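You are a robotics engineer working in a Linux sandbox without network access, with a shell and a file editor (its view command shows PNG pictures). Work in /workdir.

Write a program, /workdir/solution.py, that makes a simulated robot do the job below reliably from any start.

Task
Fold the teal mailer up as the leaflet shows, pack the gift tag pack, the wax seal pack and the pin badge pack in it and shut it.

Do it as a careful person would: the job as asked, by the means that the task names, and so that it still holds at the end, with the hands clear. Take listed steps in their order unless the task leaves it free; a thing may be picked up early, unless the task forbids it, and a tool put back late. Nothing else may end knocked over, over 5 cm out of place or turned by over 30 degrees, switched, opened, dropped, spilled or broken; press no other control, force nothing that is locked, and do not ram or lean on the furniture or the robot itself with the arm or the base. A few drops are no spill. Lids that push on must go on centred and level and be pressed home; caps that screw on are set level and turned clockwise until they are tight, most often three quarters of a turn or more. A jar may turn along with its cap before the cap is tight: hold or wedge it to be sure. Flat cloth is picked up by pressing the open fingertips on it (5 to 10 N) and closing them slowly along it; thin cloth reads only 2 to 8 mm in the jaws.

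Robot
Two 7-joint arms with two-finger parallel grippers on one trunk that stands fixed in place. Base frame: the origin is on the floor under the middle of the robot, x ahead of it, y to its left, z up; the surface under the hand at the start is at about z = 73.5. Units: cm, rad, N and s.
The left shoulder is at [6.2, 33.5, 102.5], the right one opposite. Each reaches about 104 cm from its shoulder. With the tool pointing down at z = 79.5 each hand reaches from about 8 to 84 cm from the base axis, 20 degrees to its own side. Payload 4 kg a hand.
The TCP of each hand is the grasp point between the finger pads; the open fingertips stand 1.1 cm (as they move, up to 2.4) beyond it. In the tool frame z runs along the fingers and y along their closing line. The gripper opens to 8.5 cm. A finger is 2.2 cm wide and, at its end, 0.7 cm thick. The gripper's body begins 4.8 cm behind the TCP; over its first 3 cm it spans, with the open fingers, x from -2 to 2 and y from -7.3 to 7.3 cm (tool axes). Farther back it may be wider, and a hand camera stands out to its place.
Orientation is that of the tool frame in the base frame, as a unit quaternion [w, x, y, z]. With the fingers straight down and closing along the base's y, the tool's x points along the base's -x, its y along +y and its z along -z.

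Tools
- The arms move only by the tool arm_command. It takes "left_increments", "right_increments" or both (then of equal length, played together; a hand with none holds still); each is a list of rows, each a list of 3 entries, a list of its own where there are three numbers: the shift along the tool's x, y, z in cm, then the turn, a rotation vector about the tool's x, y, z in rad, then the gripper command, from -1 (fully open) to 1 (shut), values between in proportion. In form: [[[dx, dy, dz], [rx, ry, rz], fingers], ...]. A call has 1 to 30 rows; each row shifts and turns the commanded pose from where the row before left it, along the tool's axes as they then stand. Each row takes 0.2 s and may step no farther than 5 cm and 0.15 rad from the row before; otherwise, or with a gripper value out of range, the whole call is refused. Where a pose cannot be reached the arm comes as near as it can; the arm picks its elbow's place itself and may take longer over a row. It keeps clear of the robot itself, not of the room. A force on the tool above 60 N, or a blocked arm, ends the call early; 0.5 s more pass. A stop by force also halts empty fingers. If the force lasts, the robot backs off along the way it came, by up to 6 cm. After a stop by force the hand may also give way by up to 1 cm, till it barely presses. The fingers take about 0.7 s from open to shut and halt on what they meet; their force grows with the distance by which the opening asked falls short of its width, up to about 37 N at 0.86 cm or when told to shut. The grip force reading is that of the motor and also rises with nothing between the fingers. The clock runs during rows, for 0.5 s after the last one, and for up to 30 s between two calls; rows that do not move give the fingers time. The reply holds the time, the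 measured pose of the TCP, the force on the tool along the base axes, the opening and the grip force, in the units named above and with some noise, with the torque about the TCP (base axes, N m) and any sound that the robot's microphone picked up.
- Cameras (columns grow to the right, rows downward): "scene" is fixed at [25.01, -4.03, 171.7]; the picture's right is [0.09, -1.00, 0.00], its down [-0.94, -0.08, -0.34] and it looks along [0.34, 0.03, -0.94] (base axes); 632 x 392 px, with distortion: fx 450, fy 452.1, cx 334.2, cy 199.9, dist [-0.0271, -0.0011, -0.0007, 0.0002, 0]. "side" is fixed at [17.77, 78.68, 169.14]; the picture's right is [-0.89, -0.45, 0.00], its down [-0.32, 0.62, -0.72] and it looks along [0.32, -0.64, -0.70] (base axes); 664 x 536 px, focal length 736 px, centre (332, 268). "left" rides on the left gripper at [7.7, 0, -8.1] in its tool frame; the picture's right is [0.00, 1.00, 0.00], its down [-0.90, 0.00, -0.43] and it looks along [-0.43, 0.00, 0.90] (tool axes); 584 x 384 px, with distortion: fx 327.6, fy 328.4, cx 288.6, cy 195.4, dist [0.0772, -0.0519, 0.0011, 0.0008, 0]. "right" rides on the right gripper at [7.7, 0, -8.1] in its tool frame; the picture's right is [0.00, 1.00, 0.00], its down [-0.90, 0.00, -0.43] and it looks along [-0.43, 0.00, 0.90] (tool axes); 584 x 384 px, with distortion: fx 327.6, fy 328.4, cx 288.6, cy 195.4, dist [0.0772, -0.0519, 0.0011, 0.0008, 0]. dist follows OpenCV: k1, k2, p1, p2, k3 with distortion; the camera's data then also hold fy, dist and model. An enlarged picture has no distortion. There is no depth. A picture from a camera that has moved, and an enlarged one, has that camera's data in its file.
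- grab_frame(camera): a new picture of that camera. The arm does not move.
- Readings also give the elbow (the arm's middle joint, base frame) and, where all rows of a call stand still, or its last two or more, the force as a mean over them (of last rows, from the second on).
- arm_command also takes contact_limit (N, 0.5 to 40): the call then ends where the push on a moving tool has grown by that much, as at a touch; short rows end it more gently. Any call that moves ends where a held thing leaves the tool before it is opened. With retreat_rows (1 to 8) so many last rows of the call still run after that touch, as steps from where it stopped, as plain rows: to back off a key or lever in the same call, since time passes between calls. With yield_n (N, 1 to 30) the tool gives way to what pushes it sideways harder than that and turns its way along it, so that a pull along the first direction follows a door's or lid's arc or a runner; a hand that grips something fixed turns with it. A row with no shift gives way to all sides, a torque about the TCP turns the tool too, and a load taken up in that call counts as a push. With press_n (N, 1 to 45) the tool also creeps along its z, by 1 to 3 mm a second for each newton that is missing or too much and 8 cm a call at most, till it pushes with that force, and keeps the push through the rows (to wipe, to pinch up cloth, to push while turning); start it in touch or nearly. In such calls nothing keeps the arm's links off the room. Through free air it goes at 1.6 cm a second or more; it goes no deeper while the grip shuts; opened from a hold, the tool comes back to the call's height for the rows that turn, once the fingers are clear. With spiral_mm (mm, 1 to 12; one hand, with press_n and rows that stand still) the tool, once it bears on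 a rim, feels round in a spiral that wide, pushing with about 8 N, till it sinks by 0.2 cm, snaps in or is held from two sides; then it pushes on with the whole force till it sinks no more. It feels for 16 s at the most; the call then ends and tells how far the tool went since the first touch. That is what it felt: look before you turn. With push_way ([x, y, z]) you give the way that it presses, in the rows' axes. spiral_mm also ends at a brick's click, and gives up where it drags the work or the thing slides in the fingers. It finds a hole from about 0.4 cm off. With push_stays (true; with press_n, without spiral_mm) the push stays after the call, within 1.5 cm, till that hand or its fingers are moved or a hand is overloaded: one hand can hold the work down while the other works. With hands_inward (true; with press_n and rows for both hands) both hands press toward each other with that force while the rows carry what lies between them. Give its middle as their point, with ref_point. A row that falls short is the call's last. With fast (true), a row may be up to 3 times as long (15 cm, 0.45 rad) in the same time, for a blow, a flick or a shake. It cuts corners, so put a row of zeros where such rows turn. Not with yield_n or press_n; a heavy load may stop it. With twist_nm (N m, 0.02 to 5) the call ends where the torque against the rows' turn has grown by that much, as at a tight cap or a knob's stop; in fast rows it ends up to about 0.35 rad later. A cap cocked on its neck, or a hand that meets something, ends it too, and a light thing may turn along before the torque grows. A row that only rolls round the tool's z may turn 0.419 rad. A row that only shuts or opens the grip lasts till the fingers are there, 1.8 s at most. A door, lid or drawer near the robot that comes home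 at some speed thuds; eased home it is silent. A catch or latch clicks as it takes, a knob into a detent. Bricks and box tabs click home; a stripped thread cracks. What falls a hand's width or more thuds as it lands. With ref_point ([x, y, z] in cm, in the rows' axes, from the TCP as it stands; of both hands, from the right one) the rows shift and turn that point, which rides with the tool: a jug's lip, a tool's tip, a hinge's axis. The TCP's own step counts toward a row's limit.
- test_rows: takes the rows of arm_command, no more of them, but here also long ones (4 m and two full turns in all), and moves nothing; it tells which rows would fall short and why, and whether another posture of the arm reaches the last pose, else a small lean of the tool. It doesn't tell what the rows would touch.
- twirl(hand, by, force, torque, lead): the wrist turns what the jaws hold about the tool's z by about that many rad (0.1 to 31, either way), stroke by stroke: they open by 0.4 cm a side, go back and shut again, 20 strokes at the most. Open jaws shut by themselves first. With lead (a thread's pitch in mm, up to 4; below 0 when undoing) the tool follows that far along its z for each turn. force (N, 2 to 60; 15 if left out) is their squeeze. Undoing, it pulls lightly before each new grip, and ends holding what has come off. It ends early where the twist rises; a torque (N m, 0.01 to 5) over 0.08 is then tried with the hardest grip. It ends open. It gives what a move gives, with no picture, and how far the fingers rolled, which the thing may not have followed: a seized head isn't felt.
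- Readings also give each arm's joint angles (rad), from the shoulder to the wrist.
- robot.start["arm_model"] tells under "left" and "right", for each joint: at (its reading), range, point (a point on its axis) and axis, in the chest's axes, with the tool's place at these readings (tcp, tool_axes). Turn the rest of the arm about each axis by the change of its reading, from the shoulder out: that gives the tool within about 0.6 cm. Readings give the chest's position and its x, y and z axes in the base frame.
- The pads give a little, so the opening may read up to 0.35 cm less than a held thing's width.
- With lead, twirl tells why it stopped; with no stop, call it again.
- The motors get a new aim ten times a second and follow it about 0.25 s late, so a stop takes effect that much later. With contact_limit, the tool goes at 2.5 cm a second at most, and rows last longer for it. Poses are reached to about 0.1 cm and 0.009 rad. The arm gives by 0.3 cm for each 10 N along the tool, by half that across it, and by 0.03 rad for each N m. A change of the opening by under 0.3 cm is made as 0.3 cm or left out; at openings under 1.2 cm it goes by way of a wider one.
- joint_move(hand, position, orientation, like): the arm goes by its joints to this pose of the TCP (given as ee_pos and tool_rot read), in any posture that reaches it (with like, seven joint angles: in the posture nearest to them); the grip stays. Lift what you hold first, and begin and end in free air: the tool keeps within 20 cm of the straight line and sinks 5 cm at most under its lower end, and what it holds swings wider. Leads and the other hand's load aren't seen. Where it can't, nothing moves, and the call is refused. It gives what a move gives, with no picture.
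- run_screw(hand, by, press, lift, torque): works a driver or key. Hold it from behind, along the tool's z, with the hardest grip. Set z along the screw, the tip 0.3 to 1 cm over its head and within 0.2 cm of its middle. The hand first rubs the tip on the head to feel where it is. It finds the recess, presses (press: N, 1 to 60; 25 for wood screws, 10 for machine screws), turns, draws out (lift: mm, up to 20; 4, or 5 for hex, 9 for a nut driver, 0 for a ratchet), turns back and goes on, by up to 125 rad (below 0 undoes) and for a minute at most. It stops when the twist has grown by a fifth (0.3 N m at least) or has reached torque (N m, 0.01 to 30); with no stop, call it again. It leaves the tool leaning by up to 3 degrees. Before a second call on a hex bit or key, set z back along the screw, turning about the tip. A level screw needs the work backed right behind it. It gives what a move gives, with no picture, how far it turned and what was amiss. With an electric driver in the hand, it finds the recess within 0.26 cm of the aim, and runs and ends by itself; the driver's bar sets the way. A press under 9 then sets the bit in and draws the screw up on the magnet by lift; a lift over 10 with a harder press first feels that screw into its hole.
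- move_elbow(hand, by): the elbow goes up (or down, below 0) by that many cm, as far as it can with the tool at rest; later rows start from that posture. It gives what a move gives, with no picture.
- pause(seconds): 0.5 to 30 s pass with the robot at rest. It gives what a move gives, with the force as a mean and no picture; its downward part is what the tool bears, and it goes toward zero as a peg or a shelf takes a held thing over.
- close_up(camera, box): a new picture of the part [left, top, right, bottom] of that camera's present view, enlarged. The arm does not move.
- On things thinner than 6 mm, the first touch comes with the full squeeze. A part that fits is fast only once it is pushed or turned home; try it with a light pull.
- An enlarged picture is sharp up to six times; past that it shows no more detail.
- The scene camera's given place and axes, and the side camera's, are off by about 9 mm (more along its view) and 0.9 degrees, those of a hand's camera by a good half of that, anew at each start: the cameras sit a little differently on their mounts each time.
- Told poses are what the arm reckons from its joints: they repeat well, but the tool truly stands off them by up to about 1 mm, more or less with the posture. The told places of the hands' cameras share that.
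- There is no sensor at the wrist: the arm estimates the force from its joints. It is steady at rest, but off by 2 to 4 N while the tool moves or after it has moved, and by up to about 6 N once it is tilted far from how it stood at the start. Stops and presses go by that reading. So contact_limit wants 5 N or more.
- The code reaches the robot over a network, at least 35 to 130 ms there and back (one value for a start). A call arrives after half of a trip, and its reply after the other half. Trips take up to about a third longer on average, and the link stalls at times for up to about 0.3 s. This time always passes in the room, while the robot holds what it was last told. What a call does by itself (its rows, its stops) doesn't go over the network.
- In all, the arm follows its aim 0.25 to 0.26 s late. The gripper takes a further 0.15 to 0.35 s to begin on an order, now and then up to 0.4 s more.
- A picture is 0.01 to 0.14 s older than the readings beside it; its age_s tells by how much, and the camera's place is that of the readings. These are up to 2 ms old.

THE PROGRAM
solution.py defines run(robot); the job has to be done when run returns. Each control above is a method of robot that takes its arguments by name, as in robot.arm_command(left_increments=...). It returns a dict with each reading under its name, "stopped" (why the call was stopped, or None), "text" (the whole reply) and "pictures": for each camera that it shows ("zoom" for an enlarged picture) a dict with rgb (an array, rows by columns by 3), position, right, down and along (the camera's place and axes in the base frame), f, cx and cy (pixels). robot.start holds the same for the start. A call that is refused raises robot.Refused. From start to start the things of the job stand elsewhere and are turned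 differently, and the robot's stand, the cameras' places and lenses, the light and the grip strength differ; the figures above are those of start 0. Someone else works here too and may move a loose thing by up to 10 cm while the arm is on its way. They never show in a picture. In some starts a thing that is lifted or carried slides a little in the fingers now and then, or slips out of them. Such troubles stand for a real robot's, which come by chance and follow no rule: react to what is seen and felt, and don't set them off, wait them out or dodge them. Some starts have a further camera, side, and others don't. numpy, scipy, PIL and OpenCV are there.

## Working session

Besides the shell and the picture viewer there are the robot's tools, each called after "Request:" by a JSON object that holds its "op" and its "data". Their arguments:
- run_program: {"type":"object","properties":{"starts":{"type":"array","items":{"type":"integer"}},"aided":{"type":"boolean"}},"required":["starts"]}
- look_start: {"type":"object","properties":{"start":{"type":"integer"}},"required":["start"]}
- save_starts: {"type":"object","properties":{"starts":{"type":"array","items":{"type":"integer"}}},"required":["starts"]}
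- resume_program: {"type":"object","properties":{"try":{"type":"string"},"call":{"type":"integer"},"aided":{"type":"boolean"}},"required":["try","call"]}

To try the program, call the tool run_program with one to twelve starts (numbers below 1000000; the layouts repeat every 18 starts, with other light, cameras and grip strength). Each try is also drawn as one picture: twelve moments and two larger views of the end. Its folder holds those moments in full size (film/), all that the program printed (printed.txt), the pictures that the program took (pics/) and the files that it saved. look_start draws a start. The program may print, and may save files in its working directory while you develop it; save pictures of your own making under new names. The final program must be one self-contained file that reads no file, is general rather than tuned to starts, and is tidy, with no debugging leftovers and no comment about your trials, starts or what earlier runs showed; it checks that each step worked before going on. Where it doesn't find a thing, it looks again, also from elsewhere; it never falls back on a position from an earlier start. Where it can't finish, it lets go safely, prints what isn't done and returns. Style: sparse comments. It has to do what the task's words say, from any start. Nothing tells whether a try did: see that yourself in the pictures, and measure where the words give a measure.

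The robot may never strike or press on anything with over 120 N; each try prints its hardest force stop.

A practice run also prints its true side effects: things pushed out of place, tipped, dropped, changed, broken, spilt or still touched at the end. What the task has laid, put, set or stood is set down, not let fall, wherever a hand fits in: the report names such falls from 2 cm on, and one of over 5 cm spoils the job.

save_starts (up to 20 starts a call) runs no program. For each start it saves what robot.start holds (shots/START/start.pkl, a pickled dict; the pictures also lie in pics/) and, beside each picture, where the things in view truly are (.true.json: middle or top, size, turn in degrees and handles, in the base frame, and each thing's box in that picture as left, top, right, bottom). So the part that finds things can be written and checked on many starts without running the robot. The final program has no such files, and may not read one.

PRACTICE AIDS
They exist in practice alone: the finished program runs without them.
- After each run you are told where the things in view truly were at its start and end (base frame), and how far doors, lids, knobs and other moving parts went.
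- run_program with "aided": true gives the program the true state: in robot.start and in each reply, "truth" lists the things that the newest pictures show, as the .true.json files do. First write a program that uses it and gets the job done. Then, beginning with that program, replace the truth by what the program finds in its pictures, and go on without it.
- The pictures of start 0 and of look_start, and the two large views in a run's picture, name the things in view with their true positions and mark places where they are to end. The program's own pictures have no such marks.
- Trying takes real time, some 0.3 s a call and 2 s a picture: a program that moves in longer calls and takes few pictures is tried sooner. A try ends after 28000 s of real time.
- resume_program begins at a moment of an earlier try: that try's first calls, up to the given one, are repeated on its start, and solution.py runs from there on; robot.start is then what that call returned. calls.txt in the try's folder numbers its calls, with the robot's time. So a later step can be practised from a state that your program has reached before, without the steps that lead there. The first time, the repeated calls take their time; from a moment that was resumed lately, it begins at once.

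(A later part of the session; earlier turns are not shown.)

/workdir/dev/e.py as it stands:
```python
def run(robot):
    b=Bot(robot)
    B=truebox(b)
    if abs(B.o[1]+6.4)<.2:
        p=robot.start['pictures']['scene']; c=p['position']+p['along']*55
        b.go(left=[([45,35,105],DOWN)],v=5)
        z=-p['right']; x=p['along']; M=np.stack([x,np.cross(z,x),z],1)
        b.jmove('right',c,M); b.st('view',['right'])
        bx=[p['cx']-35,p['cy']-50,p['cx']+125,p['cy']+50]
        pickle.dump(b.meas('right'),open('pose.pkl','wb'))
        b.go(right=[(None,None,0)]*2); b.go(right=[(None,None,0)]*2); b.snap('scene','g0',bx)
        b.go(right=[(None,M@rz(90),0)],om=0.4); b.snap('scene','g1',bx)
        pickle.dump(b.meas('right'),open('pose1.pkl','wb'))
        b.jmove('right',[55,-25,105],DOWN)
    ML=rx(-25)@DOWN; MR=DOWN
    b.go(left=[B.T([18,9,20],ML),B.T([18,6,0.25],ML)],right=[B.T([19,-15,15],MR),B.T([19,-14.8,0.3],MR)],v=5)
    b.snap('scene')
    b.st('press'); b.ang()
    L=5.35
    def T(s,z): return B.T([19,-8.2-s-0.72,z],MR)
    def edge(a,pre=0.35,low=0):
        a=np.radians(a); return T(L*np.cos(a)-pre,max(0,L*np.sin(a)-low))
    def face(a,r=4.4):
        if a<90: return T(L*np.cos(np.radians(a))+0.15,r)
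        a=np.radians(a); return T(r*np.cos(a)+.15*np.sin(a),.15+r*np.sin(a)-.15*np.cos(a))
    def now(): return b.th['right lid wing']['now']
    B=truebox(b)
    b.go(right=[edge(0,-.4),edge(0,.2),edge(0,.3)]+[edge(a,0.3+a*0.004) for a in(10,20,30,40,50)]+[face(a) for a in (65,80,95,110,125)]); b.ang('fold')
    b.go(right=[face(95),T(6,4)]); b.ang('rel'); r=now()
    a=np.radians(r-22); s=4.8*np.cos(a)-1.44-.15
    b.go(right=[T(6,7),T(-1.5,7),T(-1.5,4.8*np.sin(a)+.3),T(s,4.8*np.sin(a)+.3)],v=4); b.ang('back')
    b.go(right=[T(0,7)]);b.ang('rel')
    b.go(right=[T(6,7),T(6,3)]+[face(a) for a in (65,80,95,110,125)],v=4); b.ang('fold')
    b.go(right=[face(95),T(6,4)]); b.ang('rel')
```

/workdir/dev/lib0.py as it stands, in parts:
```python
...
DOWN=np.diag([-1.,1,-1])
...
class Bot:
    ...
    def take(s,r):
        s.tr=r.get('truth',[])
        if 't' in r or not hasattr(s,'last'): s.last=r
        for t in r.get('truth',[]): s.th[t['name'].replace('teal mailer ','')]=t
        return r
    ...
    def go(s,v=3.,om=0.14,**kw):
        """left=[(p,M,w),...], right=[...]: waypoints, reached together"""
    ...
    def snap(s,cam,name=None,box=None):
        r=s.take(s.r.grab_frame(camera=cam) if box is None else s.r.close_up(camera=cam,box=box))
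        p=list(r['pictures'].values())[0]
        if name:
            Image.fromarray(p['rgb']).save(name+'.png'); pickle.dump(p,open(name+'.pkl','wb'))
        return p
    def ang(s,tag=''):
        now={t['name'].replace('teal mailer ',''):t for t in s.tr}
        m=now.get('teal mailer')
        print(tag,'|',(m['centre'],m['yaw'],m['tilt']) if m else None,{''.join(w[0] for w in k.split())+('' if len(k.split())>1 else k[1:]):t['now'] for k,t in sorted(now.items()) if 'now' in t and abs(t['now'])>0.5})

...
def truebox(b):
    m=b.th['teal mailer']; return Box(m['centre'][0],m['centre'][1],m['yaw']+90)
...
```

Request:
{"op": "run_program", "data": {"starts": [18,21,28], "aided": true}}

```text
start 18: the program ran to its end; ended at 48 s after 16 calls; force stops 0; side effects: none; picture: runs/012_start18/film.png
truly, at the start (base frame, cm): teal mailer middle [56.6, -6.4, 73.6], turned -92.0 degrees; gift tag pack middle [48.7, 21.3, 74.3], turned 104.0 degrees; teal mailer inside top [57.0, -6.5, 73.8], turned -92.0 degrees; wax seal pack middle [52.8, -34.2, 74.3], turned -104.0 degrees; pin badge pack middle [69.5, -28.7, 74.3], turned -68.0 degrees; folded white t-shirt middle [57.1, -50.9, 78.7], turned -90.0 degrees; teal mailer right inner wall middle [55.9, -25.8, 73.6], turned to 0.0 degrees (shut 90.0, open 0.0); teal mailer right wall top middle [56.1, -22.4, 73.6], turned to 0.0 degrees (shut 90.0, open 0.0); folded white t-shirt middle [57.7, -51.5, 76.6], turned -89.0 degrees; folded white t-shirt middle [58.0, -51.0, 74.5], turned -91.0 degrees; teal mailer right outer wall middle [56.2, -18.9, 73.6], turned to -0.0 degrees (shut 90.0, open 0.0); teal mailer left front ear middle [48.1, 5.5, 73.6], turned to -0.0 degrees (shut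 90.0, open 0.0); teal mailer right front ear middle [47.3, -17.7, 73.6], turned to -0.0 degrees (shut 90.0, open 0.0); teal mailer right back ear middle [65.1, -18.4, 73.6], turned to 0.0 degrees (shut 90.0, open 0.0); teal mailer left outer wall middle [57.0, 6.1, 73.6], turned to -0.0 degrees (shut 90.0, open 0.0); teal mailer left wall top middle [57.2, 9.5, 73.6], turned to 0.0 degrees (shut 90.0, open 0.0)
truly, at the end (base frame, cm): teal mailer middle [56.6, -6.4, 73.6], turned -92.0 degrees; gift tag pack middle [48.7, 21.3, 74.3], turned 104.0 degrees; teal mailer inside top [57.0, -6.5, 73.8], turned -92.0 degrees; wax seal pack middle [52.8, -34.2, 74.3], turned -104.0 degrees; pin badge pack middle [69.5, -28.7, 74.3], turned -68.0 degrees; teal mailer left lid wing middle [75.0, 3.5, 73.6], turned to 0.0 degrees (shut 90.0, open 0.0); teal mailer left back ear middle [65.9, 4.9, 73.6], turned to 0.0 degrees (shut 90.0, open 0.0); teal mailer right lid wing middle [74.3, -17.6, 73.6], turned to 0.0 degrees (shut 90.0, open 0.0); teal mailer lid middle [74.6, -7.1, 73.6], turned to -0.0 degrees (shut 90.0, open 0.0); teal mailer right back ear middle [65.1, -18.4, 73.6], turned to 0.0 degrees (shut 90.0, open 0.0); teal mailer back wall middle [65.7, -6.8, 73.6], turned to -0.0 degrees (shut 90.0, open 0.0); teal mailer tuck flap middle [83.1, -7.3, 73.6], turned to -0.0 degrees (shut 90.0, open 0.0); purple tray middle [78.5, -47.0, 74.5], turned -90.0 degrees; teal mailer left outer wall middle [57.0, 6.1, 73.6], turned to -0.0 degrees (shut 90.0, open 0.0); teal mailer right inner wall middle [55.9, -25.8, 73.6], turned to 0.0 degrees (shut 90.0, open 0.0); teal mailer left wall top middle [57.2, 9.5, 73.6], turned to 0.0 degrees (shut 90.0, open 0.0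)
truly, parts that move: teal mailer right inner wall turns from 90 (shut) to 0 (open) degrees: 0 at the start, 0 to 0 on the way, 0 at the end; teal mailer right wall top turns from 90 (shut) to 0 (open) degrees: 0 at the start, 0 to 0 on the way, 0 at the end; teal mailer right outer wall turns from 90 (shut) to 0 (open) degrees: -0 at the start, -0 to -0 on the way, -0 at the end; teal mailer left front ear turns from 90 (shut) to 0 (open) degrees: -0 at the start, -0 to -0 on the way, -0 at the end; teal mailer right front ear turns from 90 (shut) to 0 (open) degrees: -0 at the start, -0 to -0 on the way, -0 at the end; teal mailer right back ear turns from 90 (shut) to 0 (open) degrees: 0 at the start, 0 to 0 on the way, 0 at the end; teal mailer left outer wall turns from 90 (shut) to 0 (open) degrees: -0 at the start, -0 to -0 on the way, -0 at the end; teal mailer left wall top turns from 90 (shut) to 0 (open) degrees: 0 at the start, 0 to 0 on the way, 0 at the end

start 21: the program ran to its end; ended at 15 s after 8 calls; force stops 0; side effects: order box lid is still touched; picture: runs/012_start21/film.png
truly, at the start (base frame, cm): teal mailer middle [54.8, -1.0, 73.6], turned -91.0 degrees; gift tag pack middle [45.9, 23.4, 74.3], turned 98.0 degrees; teal mailer inside top [55.2, -1.0, 73.8], turned -91.0 degrees; wax seal pack middle [45.0, -24.2, 74.3], turned 81.0 degrees; pin badge pack middle [75.5, -23.2, 74.3], turned 86.0 degrees; teal mailer left inner wall middle [55.2, 18.4, 73.6], turned to 0.0 degrees (shut 90.0, open 0.0); teal mailer left wall top middle [55.1, 15.0, 73.6], turned to 0.0 degrees (shut 90.0, open 0.0); teal mailer right inner wall middle [54.4, -20.4, 73.6], turned to 0.0 degrees (shut 90.0, open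 0.0); teal mailer left outer wall middle [55.1, 11.5, 73.6], turned to -0.0 degrees (shut 90.0, open 0.0); teal mailer right wall top middle [54.4, -17.0, 73.6], turned to 0.0 degrees (shut 90.0, open 0.0); teal mailer left front ear middle [46.1, 10.8, 73.6], turned to -0.0 degrees (shut 90.0, open 0.0); teal mailer right outer wall middle [54.5, -13.5, 73.6], turned to -0.0 degrees (shut 90.0, open 0.0); teal mailer right front ear middle [45.6, -12.4, 73.6], turned to -0.0 degrees (shut 90.0, open 0.0); teal mailer left back ear middle [64.0, 10.4, 73.6], turned to 0.0 degrees (shut 90.0, open 0.0); folded white t-shirt middle [57.1, -45.9, 78.7], turned -90.0 degrees; teal mailer right back ear middle [63.5, -12.8, 73.6], turned to 0.0 degrees (shut 90.0, open 0.0)
truly, at the end (base frame, cm): teal mailer middle [55.0, -1.6, 73.7], turned -92.0 degrees; gift tag pack middle [45.9, 23.4, 74.3], turned 98.0 degrees; teal mailer inside top [55.4, -1.6, 73.8], turned -92.0 degrees; wax seal pack middle [45.0, -24.2, 74.3], turned 81.0 degrees; pin badge pack middle [75.5, -23.2, 74.3], turned 86.0 degrees; teal mailer left lid wing middle [73.2, 8.4, 73.7], turned to 1.4 degrees (shut 90.0, open 0.0); teal mailer right lid wing middle [72.7, -12.6, 73.9], turned to 7.1 degrees (shut 90.0, open 0.0); teal mailer lid middle [72.9, -2.1, 73.6], turned to 0.0 degrees (shut 90.0, open 0.0); teal mailer left back ear middle [64.2, 9.8, 73.7], turned to 1.3 degrees (shut 90.0, open 0.0); teal mailer back wall middle [64.0, -1.9, 73.7], turned to -0.0 degrees (shut 90.0, open 0.0); teal mailer tuck flap middle [81.4, -2.3, 73.7], turned to 0.1 degrees (shut 90.0, open 0.0); teal mailer right back ear middle [63.6, -13.5, 73.7], turned to 0.1 degrees (shut 90.0, open 0.0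); teal mailer left outer wall middle [55.3, 10.9, 73.7], turned to 0.3 degrees (shut 90.0, open 0.0); teal mailer left wall top middle [55.4, 14.4, 73.7], turned to 0.0 degrees (shut 90.0, open 0.0); teal mailer right wall top middle [54.5, -17.6, 73.7], turned to 0.0 degrees (shut 90.0, open 0.0); teal mailer right outer wall middle [54.6, -14.1, 73.7], turned to 0.0 degrees (shut 90.0, open 0.0)
truly, parts that move: teal mailer left inner wall turns from 90 (shut) to 0 (open) degrees: 0 at the start, 0 to 0 on the way, 0 at the end; teal mailer left wall top turns from 90 (shut) to 0 (open) degrees: 0 at the start, 0 to 0 on the way, 0 at the end; teal mailer right inner wall turns from 90 (shut) to 0 (open) degrees: 0 at the start, 0 to 0 on the way, -0 at the end; teal mailer left outer wall turns from 90 (shut) to 0 (open) degrees: -0 at the start, -0 to 0.6 on the way, 0.3 at the end; teal mailer right wall top turns from 90 (shut) to 0 (open) degrees: 0 at the start, 0 to 0 on the way, 0 at the end; teal mailer left front ear turns from 90 (shut) to 0 (open) degrees: -0 at the start, -0 to -0 on the way, -0 at the end; teal mailer right outer wall turns from 90 (shut) to 0 (open) degrees: -0 at the start, -0 to -0 on the way, 0 at the end; teal mailer right front ear turns from 90 (shut) to 0 (open) degrees: -0 at the start, -0 to -0 on the way, -0 at the end

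start 28: the program ran to its end; ended at 14 s after 8 calls; force stops 0; side effects: order box lid is still touched; picture: runs/012_start28/film.png
truly, at the start (base frame, cm): teal mailer middle [49.5, -3.9, 73.6], turned -86.0 degrees; gift tag pack middle [40.7, 24.9, 74.3], turned 108.0 degrees; teal mailer inside top [49.9, -3.9, 73.8], turned -86.0 degrees; wax seal pack middle [38.9, -29.4, 74.3], turned -120.0 degrees; pin badge pack middle [73.0, -27.6, 74.3], turned -76.0 degrees; teal mailer left wall top middle [48.3, 12.0, 73.6], turned to 0.0 degrees (shut 90.0, open 0.0); teal mailer left outer wall middle [48.5, 8.6, 73.6], turned to -0.0 degrees (shut 90.0, open 0.0); teal mailer left inner wall middle [48.0, 15.5, 73.6], turned to 0.0 degrees (shut 90.0, open 0.0); teal mailer left front ear middle [39.7, 7.0, 73.6], turned to -0.0 degrees (shut 90.0, open 0.0); teal mailer left back ear middle [57.5, 8.3, 73.6], turned to 0.0 degrees (shut 90.0, open 0.0); teal mailer front wall middle [40.5, -4.6, 73.6], turned to 0.0 degrees (shut 90.0, open 0.0); teal mailer right inner wall middle [50.9, -23.3, 73.6], turned to 0.0 degrees (shut 90.0, open 0.0); folded white t-shirt middle [52.1, -50.9, 78.7], turned -90.0 degrees; teal mailer right wall top middle [50.7, -19.8, 73.6], turned to 0.0 degrees (shut 90.0, open 0.0); teal mailer back wall middle [58.5, -3.2, 73.6], turned to -0.0 degrees (shut 90.0, open 0.0); teal mailer right front ear middle [41.4, -16.2, 73.6], turned to -0.0 degrees (shut 90.0, open 0.0)
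truly, at the end (base frame, cm): teal mailer middle [49.8, -4.9, 73.7], turned -87.0 degrees; gift tag pack middle [40.7, 24.9, 74.3], turned 108.0 degrees; teal mailer inside top [50.2, -4.9, 73.8], turned -87.0 degrees; wax seal pack middle [38.9, -29.4, 74.3], turned -120.0 degrees; pin badge pack middle [73.0, -27.6, 74.3], turned -76.0 degrees; teal mailer left lid wing middle [67.2, 6.6, 73.7], turned to 1.3 degrees (shut 90.0, open 0.0); teal mailer right lid wing middle [68.4, -14.4, 73.9], turned to 6.7 degrees (shut 90.0, open 0.0); teal mailer lid middle [67.8, -3.9, 73.6], turned to 0.0 degrees (shut 90.0, open 0.0); teal mailer left back ear middle [58.1, 7.2, 73.7], turned to 1.2 degrees (shut 90.0, open 0.0); teal mailer right back ear middle [59.4, -16.0, 73.7], turned to 0.1 degrees (shut 90.0, open 0.0); teal mailer back wall middle [58.9, -4.4, 73.7], turned to -0.0 degrees (shut 90.0, open 0.0); teal mailer tuck flap middle [76.3, -3.4, 73.7], turned to 0.2 degrees (shut 90.0, open 0.0); teal mailer left outer wall middle [49.1, 7.6, 73.7], turned to 0.0 degrees (shut 90.0, open 0.0); teal mailer left wall top middle [48.9, 11.0, 73.7], turned to 0.0 degrees (shut 90.0, open 0.0); teal mailer right outer wall middle [50.6, -17.4, 73.7], turned to 0.1 degrees (shut 90.0, open 0.0); teal mailer right wall top middle [50.8, -20.9, 73.7], turned to -0.1 degrees (shut 90.0, open 0.0)
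truly, parts that move: teal mailer left wall top turns from 90 (shut) to 0 (open) degrees: 0 at the start, 0 to 0 on the way, 0 at the end; teal mailer left outer wall turns from 90 (shut) to 0 (open) degrees: -0 at the start, -0 to 0.5 on the way, 0 at the end; teal mailer left inner wall turns from 90 (shut) to 0 (open) degrees: 0 at the start, 0 to 0 on the way, 0 at the end; teal mailer left front ear turns from 90 (shut) to 0 (open) degrees: -0 at the start, -0 to -0 on the way, -0 at the end; teal mailer left back ear turns from 90 (shut) to 0 (open) degrees: 0 at the start, 0 to 1.3 on the way, 1.2 at the end; teal mailer front wall turns from 90 (shut) to 0 (open) degrees: 0 at the start, 0 to 0 on the way, 0 at the end; teal mailer right inner wall turns from 90 (shut) to 0 (open) degrees: 0 at the start, -0.1 to 0 on the way, -0.1 at the end; teal mailer right wall top turns from 90 (shut) to 0 (open) degrees: 0 at the start, -0.1 to 0 on the way, -0.1 at the end
```

```bash
cd /workdir; for d in $(ls -d runs/*/ | tail -3); do echo $d; cat $d/log.txt; done
```

```text
runs/012_start18/
view t=14.1 | r p[ 47.45  -8.62 121.37] err[-0.01  0.01  0.04] r0.2 F[-1.6 -0.1  6.2] w8.52
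press t=39.1 | l p[74.    3.9  95.87] err[-0.83  3.91 19.92] r0.5 F[-0.5  1.1 -0.5] w0.0 | r p[ 75.07 -22.07  90.91] err[-0.   -0.22 14.69] r0.1 F[ 0.1 -0.8  0.1] w0.0
 | ([56.6, -6.4, 73.6], -92.0, 0) {}
fold | ([56.6, -6.4, 73.6], -92.0, 0) {}
rel | ([56.6, -6.4, 73.6], -92.0, 0) {}
back | ([56.6, -6.4, 73.6], -92.0, 0) {}
rel | ([56.6, -6.4, 73.6], -92.0, 0) {}
fold | ([56.6, -6.4, 73.6], -92.0, 0) {}
rel | ([56.6, -6.4, 73.6], -92.0, 0) {}
runs/012_start21/
press t=3.0 | l p[73.07  5.67 76.14] err[ 0.15 -0.04  0.19] r0.3 F[0.4 2.1 3.3] w0.0 | r p[ 73.55 -16.23  76.3 ] err[ 0.01 -0.1   0.08] r0.3 F[-0.3  0.7 -1.8] w0.0
 | ([54.9, -1.0, 73.7], -91.0, 0) {}
fold | ([54.9, -0.9, 73.7], -91.0, 0) {'lbe': 1.3, 'llw': 1.4, 'low': 0.6, 'rlw': 8.6}
rel | ([54.9, -0.9, 73.7], -91.0, 0) {'lbe': 1.3, 'llw': 1.4, 'low': 0.6, 'rlw': 8.6}
back | ([55.0, -1.6, 73.7], -92.0, 0) {'lbe': 1.3, 'llw': 1.4}
rel | ([55.0, -1.6, 73.7], -92.0, 0) {'lbe': 1.3, 'llw': 1.4, 'rlw': 7.1}
fold | ([55.0, -1.6, 73.7], -92.0, 0) {'lbe': 1.3, 'llw': 1.4, 'rlw': 7.1}
rel | ([55.0, -1.6, 73.7], -92.0, 0) {'lbe': 1.3, 'llw': 1.4, 'rlw': 7.1}
runs/012_start28/
press t=2.8 | l p[67.06  4.32 76.05] err[ 0.09 -0.04  0.1 ] r0.1 F[-0.4  1.1  3.3] w0.0 | r p[ 69.49 -17.28  76.27] err[0.   0.06 0.05] r0.3 F[-0.3 -0.6  0.2] w0.0
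 | ([49.5, -3.9, 73.7], -86.0, 0) {}
fold | ([49.5, -3.8, 73.7], -86.0, 0) {'lbe': 1.3, 'llw': 1.4, 'rlw': 8.0}
rel | ([49.5, -3.8, 73.7], -86.0, 0) {'lbe': 1.3, 'llw': 1.4, 'rlw': 8.0}
back | ([49.8, -4.9, 73.7], -87.0, 0) {'lbe': 1.2, 'llw': 1.3}
rel | ([49.8, -4.9, 73.7], -87.0, 0) {'lbe': 1.2, 'llw': 1.3, 'rlw': 6.7}
fold | ([49.8, -4.9, 73.7], -87.0, 0) {'lbe': 1.2, 'llw': 1.3, 'rlw': 6.7}
rel | ([49.8, -4.9, 73.7], -87.0, 0) {'lbe': 1.2, 'llw': 1.3, 'rlw': 6.7}
```

```bash
cd /workdir && cat > /tmp/r.py <<'E'
import pickle,numpy as np,cv2
d='runs/012_start18/'
out=[]
for g,ps,ax in(('g0','pose',1),('g1','pose1',0)):
    p=pickle.load(open(d+g+'.pkl','rb')); c,M=pickle.load(open(d+ps+'.pkl','rb')); s=40
    zs=np.arange(-16,6,1/s); ys=np.arange(-7,7,1/s)
    Y,Z=np.meshgrid(ys,zs,indexing='ij')
    P=c+Y[...,None]*M[:,ax]+Z[...,None]*M[:,2]-p['position']
    dd=P@p['along']; u=p['cx']+p['f']*(P@p['right'])/dd; v=p['cy']+p['f']*(P@p['down'])/dd
    im=cv2.remap(p['rgb'],u.astype('f4')-.5,v.astype('f4')-.5,cv2.INTER_CUBIC)
    im=(255*(im/255.)**0.6).astype('u1')
    for z in range(-16,6):
        for y in range(-7,7): cv2.circle(im,((z+16)*s,(y+7)*s),1 if (z%5 or y%5) else 2,(255,0,0),-1)
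        cv2.putText(im,str(z),((z+16)*s-8,10),0,0.35,(255,255,0))
    for y in range(-7,7): cv2.putText(im,str(y),(0,(y+7)*s+4),0,0.35,(255,255,0))
    out.append(im)
cv2.imwrite('v/a.png',np.vstack(out)[...,::-1])
E
python3 /tmp/r.py
```

```text
(no output)
```

View /workdir/v/a.png

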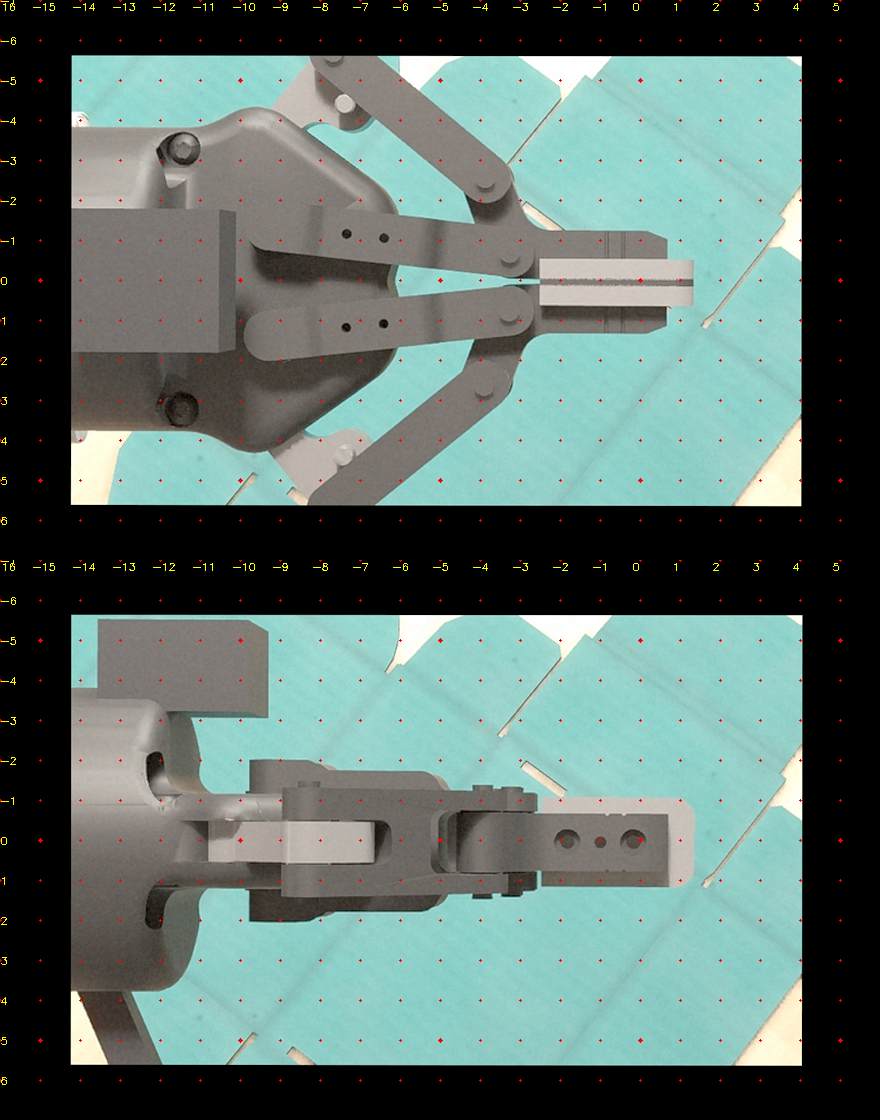

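```bash
cd /workdir && python3 - <<'E'
s=open('dev/e.py').read()
a=s.index("    if abs(B.o"); c=s.index("    ML=rx")
s=s[:a]+s[c:]
s=s.replace("B.T([18,6,0.25],ML)]","B.T([18,6,0.7],ML)]").replace("    b.snap('scene')\n","    b.go(left=[(None,)]*4,press_n=15,push_stays=True)\n    b.snap('scene')\n")
s=s.replace("def face(a,r=4.4):\n        if a<90: return T(L*np.cos(np.radians(a))+0.15,r)\n","def face(a,r=4.95):\n")
s=s.replace("(65,80,95,110,125)]); b.ang('fold')","(65,80,95,110,125)]); b.ang('fold'); B=truebox(b)")
s+='''    b.go(right=[face(a) for a in (65,80,95,110,125)],v=4); b.ang('fold')
    b.go(right=[face(95),T(6,4)]); b.ang('rel')
'''
open('dev/e.py','w').write(s)
E
cat dev/lib0.py dev/e.py > solution.py
```

```text
(no output)
```

Request:
{"op": "run_program", "data": {"starts": [21,28], "aided": true}}

```text
start 21: the program ran to its end; ended at 20 s after 11 calls; force stops 0; side effects: order box lid is still touched; picture: runs/013_start21/film.png
truly, at the start (base frame, cm): teal mailer middle [54.8, -1.0, 73.6], turned -91.0 degrees; gift tag pack middle [45.9, 23.4, 74.3], turned 98.0 degrees; teal mailer inside top [55.2, -1.0, 73.8], turned -91.0 degrees; wax seal pack middle [45.0, -24.2, 74.3], turned 81.0 degrees; pin badge pack middle [75.5, -23.2, 74.3], turned 86.0 degrees; teal mailer left inner wall middle [55.2, 18.4, 73.6], turned to 0.0 degrees (shut 90.0, open 0.0); teal mailer left wall top middle [55.1, 15.0, 73.6], turned to 0.0 degrees (shut 90.0, open 0.0); teal mailer right inner wall middle [54.4, -20.4, 73.6], turned to 0.0 degrees (shut 90.0, open 0.0); teal mailer left outer wall middle [55.1, 11.5, 73.6], turned to -0.0 degrees (shut 90.0, open 0.0); teal mailer right wall top middle [54.4, -17.0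, 73.6], turned to 0.0 degrees (shut 90.0, open 0.0); teal mailer left front ear middle [46.1, 10.8, 73.6], turned to -0.0 degrees (shut 90.0, open 0.0); teal mailer right outer wall middle [54.5, -13.5, 73.6], turned to -0.0 degrees (shut 90.0, open 0.0); teal mailer right front ear middle [45.6, -12.4, 73.6], turned to -0.0 degrees (shut 90.0, open 0.0); teal mailer left back ear middle [64.0, 10.4, 73.6], turned to 0.0 degrees (shut 90.0, open 0.0); folded white t-shirt middle [57.1, -45.9, 78.7], turned -90.0 degrees; teal mailer right back ear middle [63.5, -12.8, 73.6], turned to 0.0 degrees (shut 90.0, open 0.0)
truly, at the end (base frame, cm): teal mailer middle [55.1, -1.3, 73.7], turned -91.0 degrees; gift tag pack middle [45.9, 23.4, 74.3], turned 98.0 degrees; teal mailer inside top [55.5, -1.3, 73.8], turned -91.0 degrees; wax seal pack middle [45.0, -24.2, 74.3], turned 81.0 degrees; pin badge pack middle [75.5, -23.2, 74.3], turned 86.0 degrees; teal mailer left lid wing middle [73.3, 8.8, 73.7], turned to 0.1 degrees (shut 90.0, open 0.0); teal mailer right lid wing middle [72.8, -11.6, 75.3], turned to 44.6 degrees (shut 90.0, open 0.0); teal mailer lid middle [73.0, -1.7, 73.6], turned to 0.0 degrees (shut 90.0, open 0.0); teal mailer left back ear middle [64.3, 10.1, 73.7], turned to 0.0 degrees (shut 90.0, open 0.0); teal mailer tuck flap middle [81.5, -1.9, 73.7], turned to 0.0 degrees (shut 90.0, open 0.0); teal mailer back wall middle [64.1, -1.5, 73.7], turned to -0.0 degrees (shut 90.0, open 0.0); teal mailer right back ear middle [63.7, -13.1, 73.7], turned to 0.0 degrees (shut 90.0, open 0.0); teal mailer left outer wall middle [55.4, 11.2, 73.7], turned to 0.0 degrees (shut 90.0, open 0.0); teal mailer right wall top middle [54.7, -17.3, 73.7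], turned to -0.0 degrees (shut 90.0, open 0.0); teal mailer right outer wall middle [54.8, -13.8, 73.7], turned to 0.0 degrees (shut 90.0, open 0.0); teal mailer left wall top middle [55.4, 14.7, 73.7], turned to -0.0 degrees (shut 90.0, open 0.0)
truly, parts that move: teal mailer left inner wall turns from 90 (shut) to 0 (open) degrees: 0 at the start, 0 to 0 on the way, -0 at the end; teal mailer left wall top turns from 90 (shut) to 0 (open) degrees: 0 at the start, 0 to 0 on the way, -0 at the end; teal mailer right inner wall turns from 90 (shut) to 0 (open) degrees: 0 at the start, 0 to 0 on the way, -0 at the end; teal mailer left outer wall turns from 90 (shut) to 0 (open) degrees: -0 at the start, -0 to -0 on the way, 0 at the end; teal mailer right wall top turns from 90 (shut) to 0 (open) degrees: 0 at the start, 0 to 0 on the way, -0 at the end; teal mailer left front ear turns from 90 (shut) to 0 (open) degrees: -0 at the start, -0 to -0 on the way, -0 at the end; teal mailer right outer wall turns from 90 (shut) to 0 (open) degrees: -0 at the start, -0 to -0 on the way, 0 at the end; teal mailer right front ear turns from 90 (shut) to 0 (open) degrees: -0 at the start, -0 to -0 on the way, -0 at the end

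start 28: the program ran to its end; ended at 20 s after 11 calls; force stops 0; side effects: order box lid is still touched; picture: runs/013_start28/film.png
truly, at the start (base frame, cm): teal mailer middle [49.5, -3.9, 73.6], turned -86.0 degrees; gift tag pack middle [40.7, 24.9, 74.3], turned 108.0 degrees; teal mailer inside top [49.9, -3.9, 73.8], turned -86.0 degrees; wax seal pack middle [38.9, -29.4, 74.3], turned -120.0 degrees; pin badge pack middle [73.0, -27.6, 74.3], turned -76.0 degrees; teal mailer left wall top middle [48.3, 12.0, 73.6], turned to 0.0 degrees (shut 90.0, open 0.0); teal mailer left outer wall middle [48.5, 8.6, 73.6], turned to -0.0 degrees (shut 90.0, open 0.0); teal mailer left inner wall middle [48.0, 15.5, 73.6], turned to 0.0 degrees (shut 90.0, open 0.0); teal mailer left front ear middle [39.7, 7.0, 73.6], turned to -0.0 degrees (shut 90.0, open 0.0); teal mailer left back ear middle [57.5, 8.3, 73.6], turned to 0.0 degrees (shut 90.0, open 0.0); teal mailer front wall middle [40.5, -4.6, 73.6], turned to 0.0 degrees (shut 90.0, open 0.0); teal mailer right inner wall middle [50.9, -23.3, 73.6], turned to 0.0 degrees (shut 90.0, open 0.0); folded white t-shirt middle [52.1, -50.9, 78.7], turned -90.0 degrees; teal mailer right wall top middle [50.7, -19.8, 73.6], turned to 0.0 degrees (shut 90.0, open 0.0); teal mailer back wall middle [58.5, -3.2, 73.6], turned to -0.0 degrees (shut 90.0, open 0.0); teal mailer right front ear middle [41.4, -16.2, 73.6], turned to -0.0 degrees (shut 90.0, open 0.0)
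truly, at the end (base frame, cm): teal mailer middle [49.8, -4.6, 73.7], turned -86.0 degrees; gift tag pack middle [40.7, 24.9, 74.3], turned 108.0 degrees; teal mailer inside top [50.2, -4.5, 73.8], turned -86.0 degrees; wax seal pack middle [38.9, -29.4, 74.3], turned -120.0 degrees; pin badge pack middle [73.0, -27.6, 74.3], turned -76.0 degrees; teal mailer left lid wing middle [67.0, 7.2, 73.7], turned to 0.1 degrees (shut 90.0, open 0.0); teal mailer lid middle [67.7, -3.3, 73.6], turned to 0.0 degrees (shut 90.0, open 0.0); teal mailer right lid wing middle [68.5, -13.8, 73.7], turned to 0.7 degrees (shut 90.0, open 0.0); teal mailer left back ear middle [57.8, 7.7, 73.7], turned to 0.0 degrees (shut 90.0, open 0.0); teal mailer tuck flap middle [76.2, -2.7, 73.7], turned to 0.1 degrees (shut 90.0, open 0.0); teal mailer back wall middle [58.8, -3.9, 73.6], turned to -0.0 degrees (shut 90.0, open 0.0); teal mailer right back ear middle [59.5, -15.5, 73.7], turned to 0.1 degrees (shut 90.0, open 0.0); teal mailer left outer wall middle [48.9, 7.9, 73.7], turned to 0.0 degrees (shut 90.0, open 0.0); teal mailer right wall top middle [50.9, -20.5, 73.7], turned to 0.0 degrees (shut 90.0, open 0.0); teal mailer right outer wall middle [50.7, -17.0, 73.7], turned to -0.0 degrees (shut 90.0, open 0.0); teal mailer left wall top middle [48.6, 11.4, 73.7], turned to 0.0 degrees (shut 90.0, open 0.0)
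truly, parts that move: teal mailer left wall top turns from 90 (shut) to 0 (open) degrees: 0 at the start, 0 to 0 on the way, 0 at the end; teal mailer left outer wall turns from 90 (shut) to 0 (open) degrees: -0 at the start, -0 to -0 on the way, 0 at the end; teal mailer left inner wall turns from 90 (shut) to 0 (open) degrees: 0 at the start, 0 to 0 on the way, 0 at the end; teal mailer left front ear turns from 90 (shut) to 0 (open) degrees: -0 at the start, -0 to -0 on the way, -0 at the end; teal mailer left back ear turns from 90 (shut) to 0 (open) degrees: 0 at the start, 0 to 0 on the way, 0 at the end; teal mailer front wall turns from 90 (shut) to 0 (open) degrees: 0 at the start, 0 to 0 on the way, 0 at the end; teal mailer right inner wall turns from 90 (shut) to 0 (open) degrees: 0 at the start, 0 to 0 on the way, 0 at the end; teal mailer right wall top turns from 90 (shut) to 0 (open) degrees: 0 at the start, 0 to 0 on the way, 0 at the end
```

```bash
cd /workdir; for d in $(ls -d runs/*/ | tail -2); do echo $d; cat $d/log.txt; done
```

```text
runs/013_start21/
press t=4.4 | l p[73.15  5.31 76.07] err[0. 0. 0.] r0.0 F[-2.6  4.7 12.7] w0.0 | r p[ 73.5  -16.19  76.31] err[-0.04 -0.06  0.09] r0.2 F[ 0.   0.7 -1.7] w0.0
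 | ([55.0, -1.2, 73.7], -91.0, 0) {}
fold | ([55.0, -1.3, 73.7], -91.0, 0) {'rlw': 119.8}
rel | ([55.0, -1.3, 73.7], -91.0, 0) {'rlw': 55.5}
back | ([55.0, -1.3, 73.7], -91.0, 0) {'rlw': 36.9}
rel | ([55.0, -1.3, 73.7], -91.0, 0) {'rlw': 44.6}
fold | ([55.1, -1.3, 73.7], -91.0, 0) {'rlw': 44.6}
rel | ([55.1, -1.3, 73.7], -91.0, 0) {'rlw': 44.6}
fold | ([55.1, -1.3, 73.7], -91.0, 0) {'rlw': 44.6}
rel | ([55.1, -1.3, 73.7], -91.0, 0) {'rlw': 44.6}
runs/013_start28/
press t=4.4 | l p[67.22  3.87 75.95] err[0. 0. 0.] r0.0 F[-3.1  6.  11.4] w0.0 | r p[ 69.46 -17.34  76.28] err[-0.03 -0.    0.06] r0.1 F[-0.3 -0.3  0.1] w0.0
 | ([49.7, -4.1, 73.7], -86.0, 0) {}
fold | ([49.7, -4.1, 73.7], -86.0, 0) {'rlw': 0.8}
rel | ([49.7, -4.2, 73.7], -86.0, 0) {'rlw': 0.8}
back | ([49.8, -4.6, 73.7], -86.0, 0) {}
rel | ([49.8, -4.6, 73.7], -86.0, 0) {'rlw': 0.7}
fold | ([49.8, -4.6, 73.7], -86.0, 0) {'rlw': 0.7}
rel | ([49.8, -4.6, 73.7], -86.0, 0) {'rlw': 0.7}
fold | ([49.8, -4.6, 73.7], -86.0, 0) {'rlw': 0.7}
rel | ([49.8, -4.6, 73.7], -86.0, 0) {'rlw': 0.7}
```

```bash
cd /workdir && cat > dev/e.py <<'E'
def run(robot):
    b=Bot(robot)
    b.snap('scene')
    B=truebox(b); MR=DOWN
    def T(s,z): return B.T([19,-8.2-s-0.66,z],MR)
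    def face(a,r=5.0):
        a=np.radians(a); return T(r*np.cos(a)+.15*np.sin(a),.15+r*np.sin(a)-.15*np.cos(a))
    b.ang('start')
    b.go(right=[T(6,3),face(40)]+[face(a) for a in (50,65,80,95,110,120)],v=2); b.ang('fold')
    b.go(right=[face(100),face(80),face(60),face(40)]); b.ang('rel')
    b.go(right=[face(a) for a in (50,65,80,95,110,120)]); b.ang('fold')
    b.take(robot.pause(seconds=4))
    b.go(right=[face(100),face(80),face(60),face(40)]); b.ang('rel')
    b.go(right=[face(a) for a in (50,65,80,95,110,125,140,150)]); b.ang('fold')
    b.go(right=[face(130),face(110),face(90),face(70),face(50)]); b.ang('rel')
E
cat dev/lib0.py dev/e.py > solution.py
```

```text
(no output)
```

Request:
{"op": "resume_program", "data": {"try": "runs/013_start21", "call": 7, "aided": true}}

```text
start 21: the program ran to its end; ended at 30 s after 8 calls; force stops 0; side effects: order box lid is still touched; picture: runs/014_start21/film.png
truly, at the start (base frame, cm): teal mailer middle [54.8, -1.0, 73.6], turned -91.0 degrees; gift tag pack middle [45.9, 23.4, 74.3], turned 98.0 degrees; teal mailer inside top [55.2, -1.0, 73.8], turned -91.0 degrees; wax seal pack middle [45.0, -24.2, 74.3], turned 81.0 degrees; pin badge pack middle [75.5, -23.2, 74.3], turned 86.0 degrees; teal mailer left inner wall middle [55.2, 18.4, 73.6], turned to 0.0 degrees (shut 90.0, open 0.0); teal mailer left wall top middle [55.1, 15.0, 73.6], turned to 0.0 degrees (shut 90.0, open 0.0); teal mailer right inner wall middle [54.4, -20.4, 73.6], turned to 0.0 degrees (shut 90.0, open 0.0); teal mailer left outer wall middle [55.1, 11.5, 73.6], turned to -0.0 degrees (shut 90.0, open 0.0); teal mailer right wall top middle [54.4, -17.0, 73.6], turned to 0.0 degrees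 (shut 90.0, open 0.0); teal mailer left front ear middle [46.1, 10.8, 73.6], turned to -0.0 degrees (shut 90.0, open 0.0); teal mailer right outer wall middle [54.5, -13.5, 73.6], turned to -0.0 degrees (shut 90.0, open 0.0); teal mailer right front ear middle [45.6, -12.4, 73.6], turned to -0.0 degrees (shut 90.0, open 0.0); teal mailer left back ear middle [64.0, 10.4, 73.6], turned to 0.0 degrees (shut 90.0, open 0.0); folded white t-shirt middle [57.1, -45.9, 78.7], turned -90.0 degrees; teal mailer right back ear middle [63.5, -12.8, 73.6], turned to 0.0 degrees (shut 90.0, open 0.0)
truly, at the end (base frame, cm): teal mailer middle [55.0, -1.3, 73.7], turned -91.0 degrees; gift tag pack middle [45.9, 23.4, 74.3], turned 98.0 degrees; teal mailer inside top [55.4, -1.3, 73.8], turned -91.0 degrees; wax seal pack middle [45.0, -24.2, 74.3], turned 81.0 degrees; pin badge pack middle [75.5, -23.2, 74.3], turned 86.0 degrees; teal mailer left lid wing middle [73.3, 8.8, 73.7], turned to 0.1 degrees (shut 90.0, open 0.0); teal mailer right lid wing middle [72.8, -10.6, 75.9], turned to 74.0 degrees (shut 90.0, open 0.0); teal mailer lid middle [73.0, -1.7, 73.6], turned to 0.0 degrees (shut 90.0, open 0.0); teal mailer left back ear middle [64.2, 10.1, 73.7], turned to 0.0 degrees (shut 90.0, open 0.0); teal mailer tuck flap middle [81.5, -1.9, 73.7], turned to 0.0 degrees (shut 90.0, open 0.0); teal mailer back wall middle [64.1, -1.5, 73.6], turned to -0.0 degrees (shut 90.0, open 0.0); teal mailer right back ear middle [63.7, -13.1, 73.7], turned to 0.0 degrees (shut 90.0, open 0.0); teal mailer left outer wall middle [55.3, 11.2, 73.7], turned to 0.0 degrees (shut 90.0, open 0.0); teal mailer right outer wall middle [54.7, -13.8, 73.7], turned to 0.0 degrees (shut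 90.0, open 0.0); teal mailer left wall top middle [55.4, 14.7, 73.7], turned to -0.0 degrees (shut 90.0, open 0.0); teal mailer right wall top middle [54.7, -17.3, 73.7], turned to -0.0 degrees (shut 90.0, open 0.0)
truly, parts that move: teal mailer left inner wall turns from 90 (shut) to 0 (open) degrees: 0 at the start, 0 to 0 on the way, -0 at the end; teal mailer left wall top turns from 90 (shut) to 0 (open) degrees: 0 at the start, 0 to 0 on the way, -0 at the end; teal mailer right inner wall turns from 90 (shut) to 0 (open) degrees: 0 at the start, 0 to 0 on the way, -0 at the end; teal mailer left outer wall turns from 90 (shut) to 0 (open) degrees: -0 at the start, -0 to -0 on the way, 0 at the end; teal mailer right wall top turns from 90 (shut) to 0 (open) degrees: 0 at the start, 0 to 0 on the way, -0 at the end; teal mailer left front ear turns from 90 (shut) to 0 (open) degrees: -0 at the start, -0 to -0 on the way, -0 at the end; teal mailer right outer wall turns from 90 (shut) to 0 (open) degrees: -0 at the start, -0 to -0 on the way, 0 at the end; teal mailer right front ear turns from 90 (shut) to 0 (open) degrees: -0 at the start, -0 to -0 on the way, -0 at the end
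```

```bash
/workdir/L
```

```text
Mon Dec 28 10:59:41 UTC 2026
/workdir/runs/014_start21/
start | ([55.0, -1.3, 73.7], -91.0, 0) {'rlw': 44.6}
fold | ([55.0, -1.3, 73.7], -91.0, 0) {'rlw': 119.4}
rel | ([55.0, -1.3, 73.7], -91.0, 0) {'rlw': 43.3}
fold | ([55.0, -1.3, 73.7], -91.0, 0) {'rlw': 119.4}
rel | ([55.0, -1.3, 73.7], -91.0, 0) {'rlw': 42.9}
fold | ([55.0, -1.3, 73.7], -91.0, 0) {'rlw': 149.2}
rel | ([55.0, -1.3, 73.7], -91.0, 0) {'rlw': 74.0}
```

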